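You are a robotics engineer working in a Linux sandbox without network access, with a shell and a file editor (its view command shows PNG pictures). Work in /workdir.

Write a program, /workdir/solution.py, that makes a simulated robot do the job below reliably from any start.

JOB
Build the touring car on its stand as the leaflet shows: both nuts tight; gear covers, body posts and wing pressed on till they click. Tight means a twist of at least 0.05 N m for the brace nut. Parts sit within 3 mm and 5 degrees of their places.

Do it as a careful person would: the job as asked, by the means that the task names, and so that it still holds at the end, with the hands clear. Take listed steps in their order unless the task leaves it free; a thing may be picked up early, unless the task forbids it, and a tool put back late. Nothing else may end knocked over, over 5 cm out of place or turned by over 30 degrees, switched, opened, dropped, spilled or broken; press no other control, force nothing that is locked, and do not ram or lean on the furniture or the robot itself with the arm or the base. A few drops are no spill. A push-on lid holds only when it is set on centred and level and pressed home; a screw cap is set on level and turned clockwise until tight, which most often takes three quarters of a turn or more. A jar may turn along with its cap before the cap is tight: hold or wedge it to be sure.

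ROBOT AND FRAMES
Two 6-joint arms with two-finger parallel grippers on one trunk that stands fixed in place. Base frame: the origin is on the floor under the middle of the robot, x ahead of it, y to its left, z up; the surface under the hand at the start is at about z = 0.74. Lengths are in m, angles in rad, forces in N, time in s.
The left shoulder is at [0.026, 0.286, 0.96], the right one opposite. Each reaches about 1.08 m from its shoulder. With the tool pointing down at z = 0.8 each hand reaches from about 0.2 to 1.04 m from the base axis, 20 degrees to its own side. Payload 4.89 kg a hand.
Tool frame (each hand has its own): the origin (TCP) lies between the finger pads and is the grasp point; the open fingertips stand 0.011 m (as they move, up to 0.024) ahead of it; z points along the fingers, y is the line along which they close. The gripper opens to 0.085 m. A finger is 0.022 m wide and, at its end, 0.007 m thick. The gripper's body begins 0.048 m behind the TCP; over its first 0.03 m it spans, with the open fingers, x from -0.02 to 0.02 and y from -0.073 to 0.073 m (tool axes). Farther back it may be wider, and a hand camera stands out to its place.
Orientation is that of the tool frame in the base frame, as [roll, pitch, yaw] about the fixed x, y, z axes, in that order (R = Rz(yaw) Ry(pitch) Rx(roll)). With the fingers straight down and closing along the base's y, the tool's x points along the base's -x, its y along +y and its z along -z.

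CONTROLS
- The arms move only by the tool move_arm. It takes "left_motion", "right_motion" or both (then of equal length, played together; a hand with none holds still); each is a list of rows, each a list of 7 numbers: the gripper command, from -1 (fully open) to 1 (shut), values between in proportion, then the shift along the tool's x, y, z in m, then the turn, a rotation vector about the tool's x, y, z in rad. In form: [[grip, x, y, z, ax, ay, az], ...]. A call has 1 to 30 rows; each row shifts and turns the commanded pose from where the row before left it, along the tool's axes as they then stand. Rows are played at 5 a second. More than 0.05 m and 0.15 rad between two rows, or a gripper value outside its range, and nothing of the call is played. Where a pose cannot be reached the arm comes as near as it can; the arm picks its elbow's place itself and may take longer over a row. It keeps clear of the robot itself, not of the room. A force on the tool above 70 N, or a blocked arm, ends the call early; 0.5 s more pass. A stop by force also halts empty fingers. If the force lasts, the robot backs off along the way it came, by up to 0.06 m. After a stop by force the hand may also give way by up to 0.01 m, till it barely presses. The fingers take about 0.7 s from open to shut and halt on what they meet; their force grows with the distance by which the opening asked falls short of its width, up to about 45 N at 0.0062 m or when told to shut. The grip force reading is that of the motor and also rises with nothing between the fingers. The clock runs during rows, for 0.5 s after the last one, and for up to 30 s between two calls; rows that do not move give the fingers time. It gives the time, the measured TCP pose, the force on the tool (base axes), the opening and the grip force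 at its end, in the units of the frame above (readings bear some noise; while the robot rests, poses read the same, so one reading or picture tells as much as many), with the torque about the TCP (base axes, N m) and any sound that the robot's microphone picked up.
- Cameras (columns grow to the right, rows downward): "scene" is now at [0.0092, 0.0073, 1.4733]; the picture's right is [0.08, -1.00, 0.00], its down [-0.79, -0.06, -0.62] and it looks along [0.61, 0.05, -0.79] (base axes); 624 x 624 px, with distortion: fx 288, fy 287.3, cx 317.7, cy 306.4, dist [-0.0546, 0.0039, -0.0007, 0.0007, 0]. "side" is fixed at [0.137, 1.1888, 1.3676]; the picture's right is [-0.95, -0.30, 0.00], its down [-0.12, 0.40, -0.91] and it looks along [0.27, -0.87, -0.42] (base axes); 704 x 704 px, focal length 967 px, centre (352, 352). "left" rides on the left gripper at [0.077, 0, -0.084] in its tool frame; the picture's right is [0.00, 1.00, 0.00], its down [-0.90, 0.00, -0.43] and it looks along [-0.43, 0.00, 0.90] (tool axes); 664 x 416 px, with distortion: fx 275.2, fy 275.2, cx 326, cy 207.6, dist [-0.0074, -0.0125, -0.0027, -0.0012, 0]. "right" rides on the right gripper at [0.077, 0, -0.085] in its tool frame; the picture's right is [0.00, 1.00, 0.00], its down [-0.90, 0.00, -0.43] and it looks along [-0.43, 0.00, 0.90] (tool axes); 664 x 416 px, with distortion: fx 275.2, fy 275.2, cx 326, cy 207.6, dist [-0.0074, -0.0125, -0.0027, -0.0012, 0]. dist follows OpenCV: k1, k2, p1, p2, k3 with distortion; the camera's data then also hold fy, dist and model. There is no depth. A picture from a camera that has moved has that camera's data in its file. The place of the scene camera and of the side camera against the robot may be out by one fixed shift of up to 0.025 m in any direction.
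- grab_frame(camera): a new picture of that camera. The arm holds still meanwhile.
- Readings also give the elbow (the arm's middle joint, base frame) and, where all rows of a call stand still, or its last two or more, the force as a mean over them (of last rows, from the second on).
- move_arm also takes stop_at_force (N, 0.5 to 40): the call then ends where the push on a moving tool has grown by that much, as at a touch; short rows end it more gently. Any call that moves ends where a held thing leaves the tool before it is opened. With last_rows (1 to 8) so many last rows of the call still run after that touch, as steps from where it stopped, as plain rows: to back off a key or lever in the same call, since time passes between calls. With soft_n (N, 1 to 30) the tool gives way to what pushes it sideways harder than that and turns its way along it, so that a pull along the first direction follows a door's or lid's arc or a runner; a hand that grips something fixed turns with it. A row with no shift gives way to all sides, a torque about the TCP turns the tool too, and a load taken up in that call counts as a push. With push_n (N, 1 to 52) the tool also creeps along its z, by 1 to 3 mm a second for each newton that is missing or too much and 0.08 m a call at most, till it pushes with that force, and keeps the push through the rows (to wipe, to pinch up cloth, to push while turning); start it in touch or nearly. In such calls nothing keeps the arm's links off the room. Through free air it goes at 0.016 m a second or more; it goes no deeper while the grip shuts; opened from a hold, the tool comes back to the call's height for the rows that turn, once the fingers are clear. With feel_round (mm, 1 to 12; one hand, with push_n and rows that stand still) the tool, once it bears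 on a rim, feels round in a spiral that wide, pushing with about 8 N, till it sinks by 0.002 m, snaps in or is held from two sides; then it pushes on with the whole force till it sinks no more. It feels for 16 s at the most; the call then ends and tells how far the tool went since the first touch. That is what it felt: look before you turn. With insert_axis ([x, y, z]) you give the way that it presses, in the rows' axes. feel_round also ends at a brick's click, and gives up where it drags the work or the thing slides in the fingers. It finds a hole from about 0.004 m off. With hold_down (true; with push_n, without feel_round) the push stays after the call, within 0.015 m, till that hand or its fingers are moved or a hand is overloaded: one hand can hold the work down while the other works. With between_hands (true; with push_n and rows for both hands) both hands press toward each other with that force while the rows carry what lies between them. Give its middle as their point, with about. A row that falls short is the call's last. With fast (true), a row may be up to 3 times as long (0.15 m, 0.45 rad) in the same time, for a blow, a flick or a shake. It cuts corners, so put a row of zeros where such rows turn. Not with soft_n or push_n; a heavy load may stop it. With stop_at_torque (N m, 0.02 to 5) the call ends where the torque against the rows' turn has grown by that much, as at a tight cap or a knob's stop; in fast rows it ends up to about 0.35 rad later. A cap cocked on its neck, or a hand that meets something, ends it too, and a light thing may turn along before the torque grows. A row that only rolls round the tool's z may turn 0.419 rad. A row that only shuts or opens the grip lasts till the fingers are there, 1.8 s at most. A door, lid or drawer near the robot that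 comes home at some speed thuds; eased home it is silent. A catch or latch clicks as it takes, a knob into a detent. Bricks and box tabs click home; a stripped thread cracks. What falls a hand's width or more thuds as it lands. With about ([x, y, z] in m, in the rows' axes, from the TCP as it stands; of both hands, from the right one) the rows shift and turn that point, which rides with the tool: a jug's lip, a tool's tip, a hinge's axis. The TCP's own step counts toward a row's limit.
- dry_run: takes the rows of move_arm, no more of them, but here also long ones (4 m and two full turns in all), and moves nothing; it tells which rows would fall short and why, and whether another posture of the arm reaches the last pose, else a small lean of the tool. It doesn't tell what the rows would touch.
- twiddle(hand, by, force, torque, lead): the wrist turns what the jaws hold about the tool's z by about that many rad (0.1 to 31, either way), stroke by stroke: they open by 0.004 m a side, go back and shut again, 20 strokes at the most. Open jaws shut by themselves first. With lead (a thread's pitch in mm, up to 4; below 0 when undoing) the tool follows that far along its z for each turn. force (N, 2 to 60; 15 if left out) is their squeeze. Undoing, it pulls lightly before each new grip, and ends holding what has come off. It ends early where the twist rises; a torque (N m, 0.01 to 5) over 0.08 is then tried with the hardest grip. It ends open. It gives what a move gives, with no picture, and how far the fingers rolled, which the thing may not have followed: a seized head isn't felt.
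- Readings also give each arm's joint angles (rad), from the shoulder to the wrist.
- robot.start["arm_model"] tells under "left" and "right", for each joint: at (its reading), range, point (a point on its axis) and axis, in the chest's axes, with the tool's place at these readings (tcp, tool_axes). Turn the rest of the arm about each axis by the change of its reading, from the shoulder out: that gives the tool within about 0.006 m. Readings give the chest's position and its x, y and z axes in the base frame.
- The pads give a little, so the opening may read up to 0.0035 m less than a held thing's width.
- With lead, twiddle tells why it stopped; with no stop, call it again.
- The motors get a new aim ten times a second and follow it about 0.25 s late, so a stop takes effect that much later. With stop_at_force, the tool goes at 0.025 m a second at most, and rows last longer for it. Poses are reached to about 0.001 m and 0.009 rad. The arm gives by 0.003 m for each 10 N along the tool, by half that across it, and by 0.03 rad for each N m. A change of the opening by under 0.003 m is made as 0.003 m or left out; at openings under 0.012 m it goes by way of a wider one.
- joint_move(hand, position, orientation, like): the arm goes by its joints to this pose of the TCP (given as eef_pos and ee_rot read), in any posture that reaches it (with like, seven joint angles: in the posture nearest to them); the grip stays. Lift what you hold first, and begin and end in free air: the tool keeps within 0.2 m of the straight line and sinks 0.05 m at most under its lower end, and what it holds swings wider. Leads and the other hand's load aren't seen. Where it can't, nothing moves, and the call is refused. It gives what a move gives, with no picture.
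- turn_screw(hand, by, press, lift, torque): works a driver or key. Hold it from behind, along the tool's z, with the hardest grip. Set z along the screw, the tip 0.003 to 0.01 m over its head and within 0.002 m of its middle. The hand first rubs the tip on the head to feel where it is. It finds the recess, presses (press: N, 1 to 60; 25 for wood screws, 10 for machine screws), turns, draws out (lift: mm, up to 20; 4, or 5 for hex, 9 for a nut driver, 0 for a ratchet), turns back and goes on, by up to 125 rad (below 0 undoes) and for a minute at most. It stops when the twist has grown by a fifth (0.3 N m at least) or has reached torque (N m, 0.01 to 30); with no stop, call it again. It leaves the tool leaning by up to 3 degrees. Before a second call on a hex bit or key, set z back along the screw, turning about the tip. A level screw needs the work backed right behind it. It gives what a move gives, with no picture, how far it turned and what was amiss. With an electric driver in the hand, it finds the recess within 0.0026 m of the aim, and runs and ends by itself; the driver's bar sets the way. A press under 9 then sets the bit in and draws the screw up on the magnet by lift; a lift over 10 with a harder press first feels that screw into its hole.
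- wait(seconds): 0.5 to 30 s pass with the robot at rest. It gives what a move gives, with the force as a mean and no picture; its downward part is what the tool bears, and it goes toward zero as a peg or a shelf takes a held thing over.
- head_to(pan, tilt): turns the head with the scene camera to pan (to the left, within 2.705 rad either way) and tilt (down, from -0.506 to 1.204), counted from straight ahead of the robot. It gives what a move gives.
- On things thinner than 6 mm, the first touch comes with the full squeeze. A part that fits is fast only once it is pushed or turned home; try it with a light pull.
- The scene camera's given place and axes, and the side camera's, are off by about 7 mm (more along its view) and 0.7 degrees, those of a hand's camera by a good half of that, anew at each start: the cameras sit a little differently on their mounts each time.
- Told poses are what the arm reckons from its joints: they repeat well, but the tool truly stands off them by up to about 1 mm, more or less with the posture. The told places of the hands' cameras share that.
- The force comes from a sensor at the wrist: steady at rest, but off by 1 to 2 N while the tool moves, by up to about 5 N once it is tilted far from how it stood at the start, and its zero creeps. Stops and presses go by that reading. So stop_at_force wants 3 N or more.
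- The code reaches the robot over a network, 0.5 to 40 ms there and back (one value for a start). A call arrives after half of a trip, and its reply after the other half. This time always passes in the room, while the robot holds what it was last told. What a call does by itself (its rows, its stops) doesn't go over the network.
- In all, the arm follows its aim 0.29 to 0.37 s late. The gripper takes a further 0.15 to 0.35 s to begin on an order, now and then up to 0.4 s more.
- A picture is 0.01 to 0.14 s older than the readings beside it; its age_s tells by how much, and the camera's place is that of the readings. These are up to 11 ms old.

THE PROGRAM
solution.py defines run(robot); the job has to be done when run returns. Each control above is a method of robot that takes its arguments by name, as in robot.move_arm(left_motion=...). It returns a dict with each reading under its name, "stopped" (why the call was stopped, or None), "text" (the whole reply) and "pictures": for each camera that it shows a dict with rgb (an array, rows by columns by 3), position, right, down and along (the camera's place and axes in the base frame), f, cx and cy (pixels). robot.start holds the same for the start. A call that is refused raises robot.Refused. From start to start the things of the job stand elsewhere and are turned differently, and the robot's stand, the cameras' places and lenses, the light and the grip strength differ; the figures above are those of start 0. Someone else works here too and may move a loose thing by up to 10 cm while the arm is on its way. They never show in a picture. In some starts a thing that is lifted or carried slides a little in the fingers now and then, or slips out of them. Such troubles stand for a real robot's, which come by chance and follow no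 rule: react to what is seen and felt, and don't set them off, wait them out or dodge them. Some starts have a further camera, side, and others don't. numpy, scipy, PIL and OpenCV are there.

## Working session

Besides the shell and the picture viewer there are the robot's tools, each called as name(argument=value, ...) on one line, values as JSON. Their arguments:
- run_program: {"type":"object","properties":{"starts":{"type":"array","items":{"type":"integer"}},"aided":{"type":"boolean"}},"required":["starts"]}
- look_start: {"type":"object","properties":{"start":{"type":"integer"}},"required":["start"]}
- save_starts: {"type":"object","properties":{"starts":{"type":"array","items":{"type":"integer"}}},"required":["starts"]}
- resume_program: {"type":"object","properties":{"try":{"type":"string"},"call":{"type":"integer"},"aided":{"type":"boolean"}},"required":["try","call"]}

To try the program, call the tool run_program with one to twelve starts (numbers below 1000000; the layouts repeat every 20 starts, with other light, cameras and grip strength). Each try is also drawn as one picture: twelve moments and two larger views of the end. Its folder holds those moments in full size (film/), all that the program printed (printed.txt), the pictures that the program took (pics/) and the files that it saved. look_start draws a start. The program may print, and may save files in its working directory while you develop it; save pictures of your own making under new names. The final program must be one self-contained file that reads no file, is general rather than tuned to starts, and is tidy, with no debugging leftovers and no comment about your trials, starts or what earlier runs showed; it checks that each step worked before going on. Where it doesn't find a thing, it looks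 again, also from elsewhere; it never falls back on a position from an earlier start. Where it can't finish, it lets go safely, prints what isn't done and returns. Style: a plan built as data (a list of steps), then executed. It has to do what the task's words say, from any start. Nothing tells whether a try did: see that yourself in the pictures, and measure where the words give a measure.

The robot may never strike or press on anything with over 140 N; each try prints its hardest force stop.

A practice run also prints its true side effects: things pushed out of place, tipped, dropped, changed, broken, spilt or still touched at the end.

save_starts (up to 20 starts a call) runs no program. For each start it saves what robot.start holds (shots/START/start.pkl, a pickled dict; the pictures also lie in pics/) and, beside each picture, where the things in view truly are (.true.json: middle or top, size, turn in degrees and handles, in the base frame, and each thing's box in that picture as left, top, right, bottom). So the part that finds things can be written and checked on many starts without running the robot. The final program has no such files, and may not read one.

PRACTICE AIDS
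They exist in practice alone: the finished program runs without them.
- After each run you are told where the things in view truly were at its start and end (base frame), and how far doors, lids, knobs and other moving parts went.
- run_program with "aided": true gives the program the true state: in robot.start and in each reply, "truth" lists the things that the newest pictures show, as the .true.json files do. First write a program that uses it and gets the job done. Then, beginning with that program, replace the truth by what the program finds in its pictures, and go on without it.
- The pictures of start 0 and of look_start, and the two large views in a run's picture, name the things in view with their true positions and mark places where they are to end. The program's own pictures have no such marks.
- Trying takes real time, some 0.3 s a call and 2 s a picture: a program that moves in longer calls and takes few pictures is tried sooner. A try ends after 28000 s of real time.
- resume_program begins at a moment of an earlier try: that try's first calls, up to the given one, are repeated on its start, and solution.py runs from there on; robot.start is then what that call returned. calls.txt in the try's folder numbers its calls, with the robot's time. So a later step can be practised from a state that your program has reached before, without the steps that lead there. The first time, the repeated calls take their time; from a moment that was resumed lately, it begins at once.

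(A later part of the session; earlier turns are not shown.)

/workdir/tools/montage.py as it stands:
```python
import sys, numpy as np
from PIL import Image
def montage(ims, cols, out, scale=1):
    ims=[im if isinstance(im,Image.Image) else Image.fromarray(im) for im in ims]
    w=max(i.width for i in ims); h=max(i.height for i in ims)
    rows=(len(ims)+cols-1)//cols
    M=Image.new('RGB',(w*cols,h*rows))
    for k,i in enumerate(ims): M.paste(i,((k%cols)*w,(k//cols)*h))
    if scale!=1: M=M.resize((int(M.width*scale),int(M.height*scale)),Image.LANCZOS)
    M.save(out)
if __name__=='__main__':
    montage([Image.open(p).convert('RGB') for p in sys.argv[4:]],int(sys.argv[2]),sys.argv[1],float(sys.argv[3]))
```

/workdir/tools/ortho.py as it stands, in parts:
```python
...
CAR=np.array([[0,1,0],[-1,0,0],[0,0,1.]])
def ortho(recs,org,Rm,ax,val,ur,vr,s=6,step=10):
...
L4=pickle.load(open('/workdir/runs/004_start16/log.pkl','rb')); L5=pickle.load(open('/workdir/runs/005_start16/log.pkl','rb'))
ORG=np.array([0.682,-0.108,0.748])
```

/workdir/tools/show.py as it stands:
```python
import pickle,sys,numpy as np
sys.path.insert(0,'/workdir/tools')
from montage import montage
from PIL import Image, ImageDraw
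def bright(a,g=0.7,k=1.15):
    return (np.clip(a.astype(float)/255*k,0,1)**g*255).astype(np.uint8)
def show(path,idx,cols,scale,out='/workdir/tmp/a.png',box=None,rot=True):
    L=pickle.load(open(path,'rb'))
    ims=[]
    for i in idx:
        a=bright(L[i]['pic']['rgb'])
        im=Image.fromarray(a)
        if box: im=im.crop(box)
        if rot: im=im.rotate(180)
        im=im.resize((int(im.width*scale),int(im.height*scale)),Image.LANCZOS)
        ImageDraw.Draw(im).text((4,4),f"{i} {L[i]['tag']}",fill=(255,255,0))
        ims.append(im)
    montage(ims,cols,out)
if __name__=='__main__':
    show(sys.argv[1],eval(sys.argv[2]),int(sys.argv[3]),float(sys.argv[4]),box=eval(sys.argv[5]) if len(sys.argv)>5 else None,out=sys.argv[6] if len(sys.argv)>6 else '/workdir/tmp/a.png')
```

View /workdir/tmp/a.png

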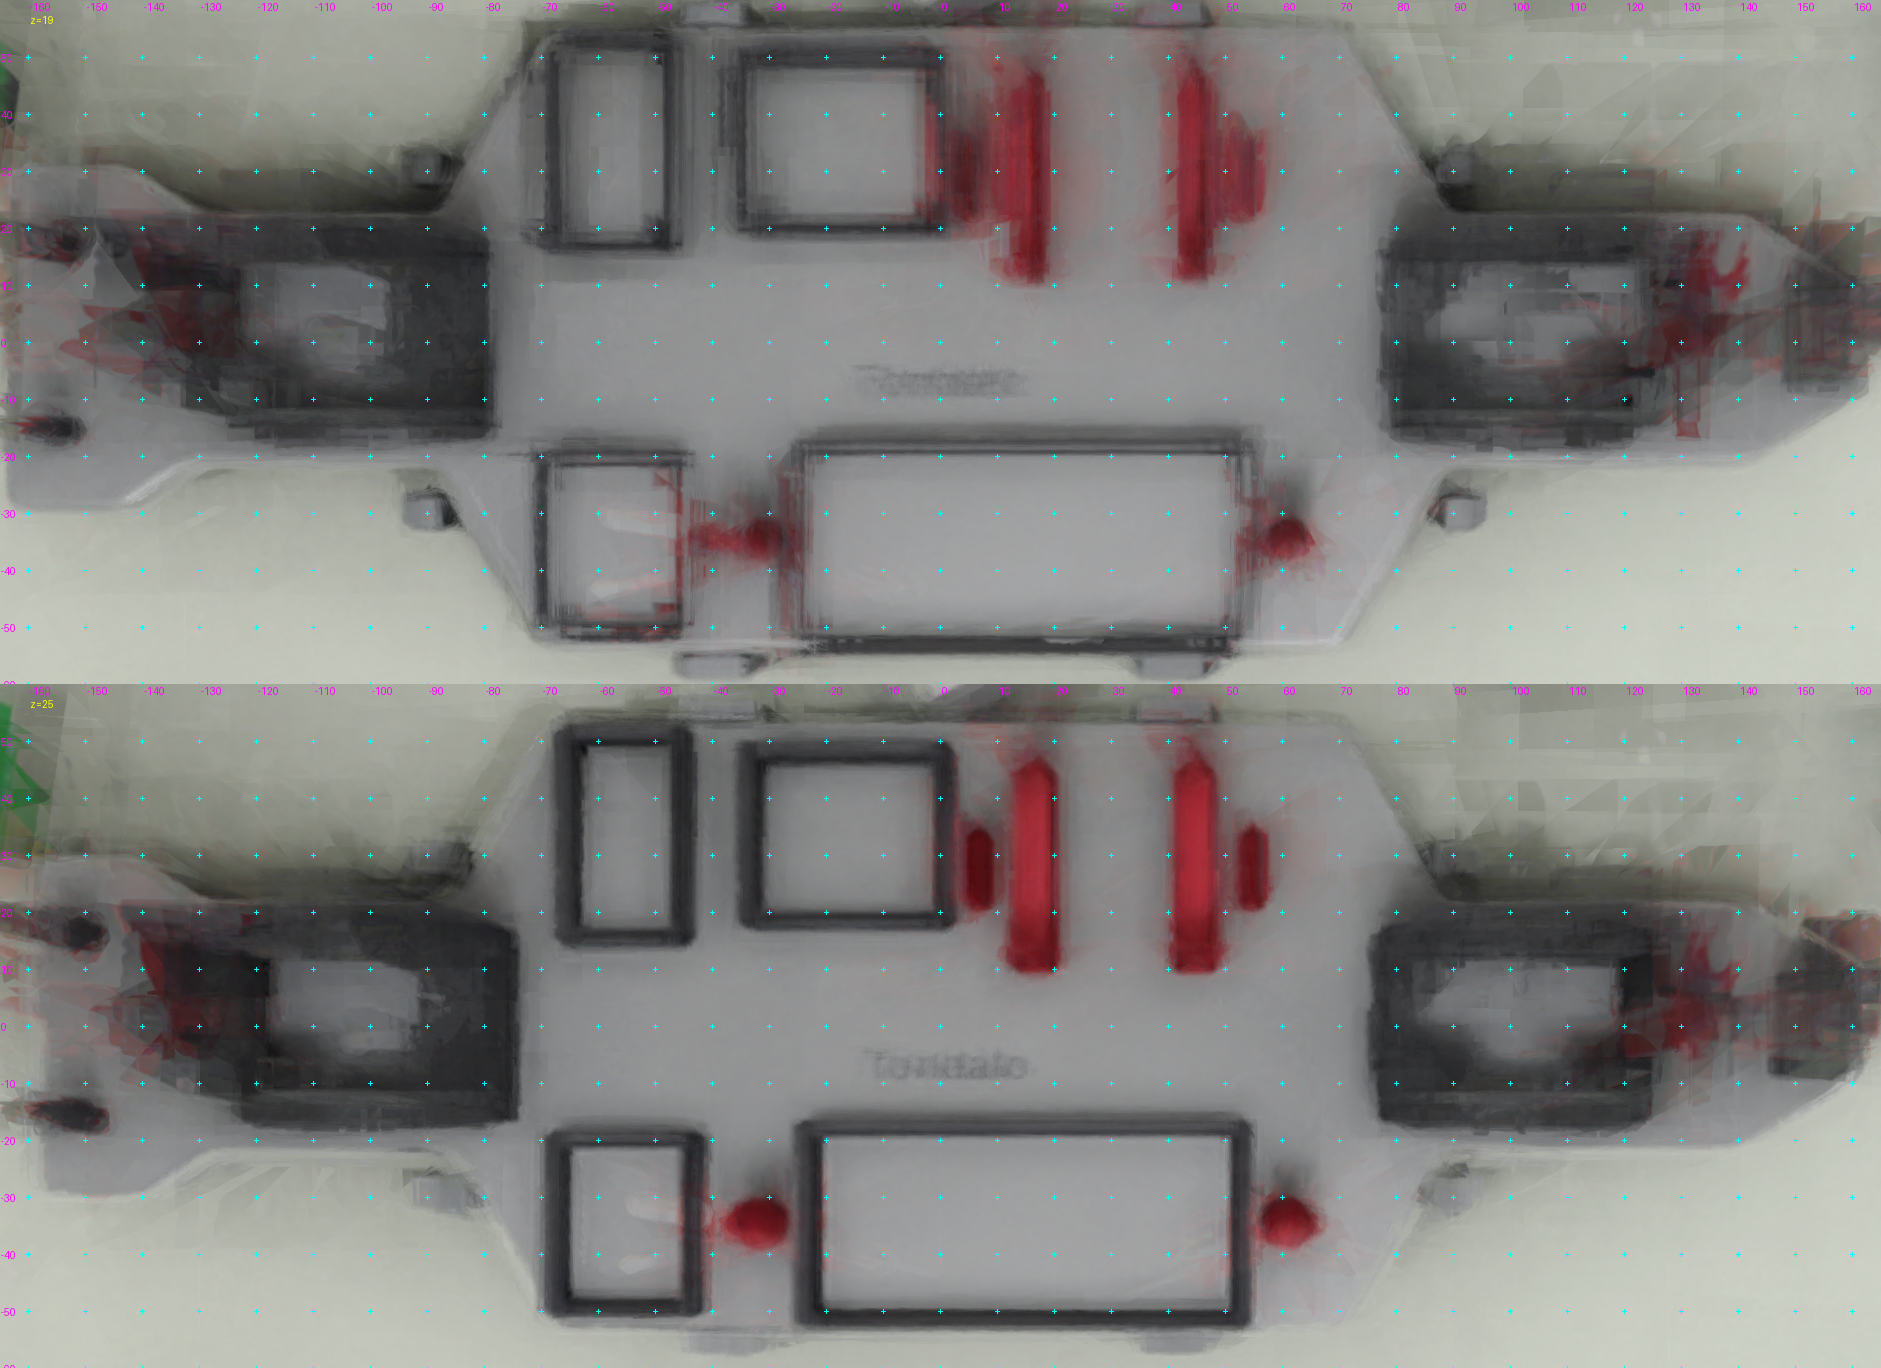

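```bash
cd /workdir; python3 - <<'E' 2>/dev/null
import sys; sys.path.insert(0,'/workdir/tools')
from ortho import *
s=9
ims=[ortho([L4[32]],ORG,CAR,'y',-17,(-165,-65),(10,85),s=s),ortho([L4[32]],ORG,CAR,'y',0,(-165,-65),(10,85),s=s),
 ortho([L4[27]],ORG,CAR,'y',0,(65,165),(10,85),s=s),ortho([L4[29]],ORG,CAR,'y',-35,(-5,95),(-5,70),s=s)]
montage(ims,2,'/workdir/tmp/a.png')
ims=[ortho([L4[43]],ORG,CAR,'x',-77,(-35,35),(10,70),s=s),ortho([L4[67]],ORG,CAR,'x',13,(-5,65),(10,70),s=s),ortho([L5[100]],ORG,CAR,'x',77,(-35,35),(10,70),s=s),
ortho([L5[108]],ORG,CAR,'x',157,(-35,35),(15,75),s=s),ortho([L4[69]],ORG,CAR,'x',-150,(-35,35),(10,70),s=s),ortho([L4[29]],ORG,CAR,'y',28,(-5,65),(10,70),s=s)]
montage(ims,3,'/workdir/tmp/b.png')
E
```

```text
(no output)
```

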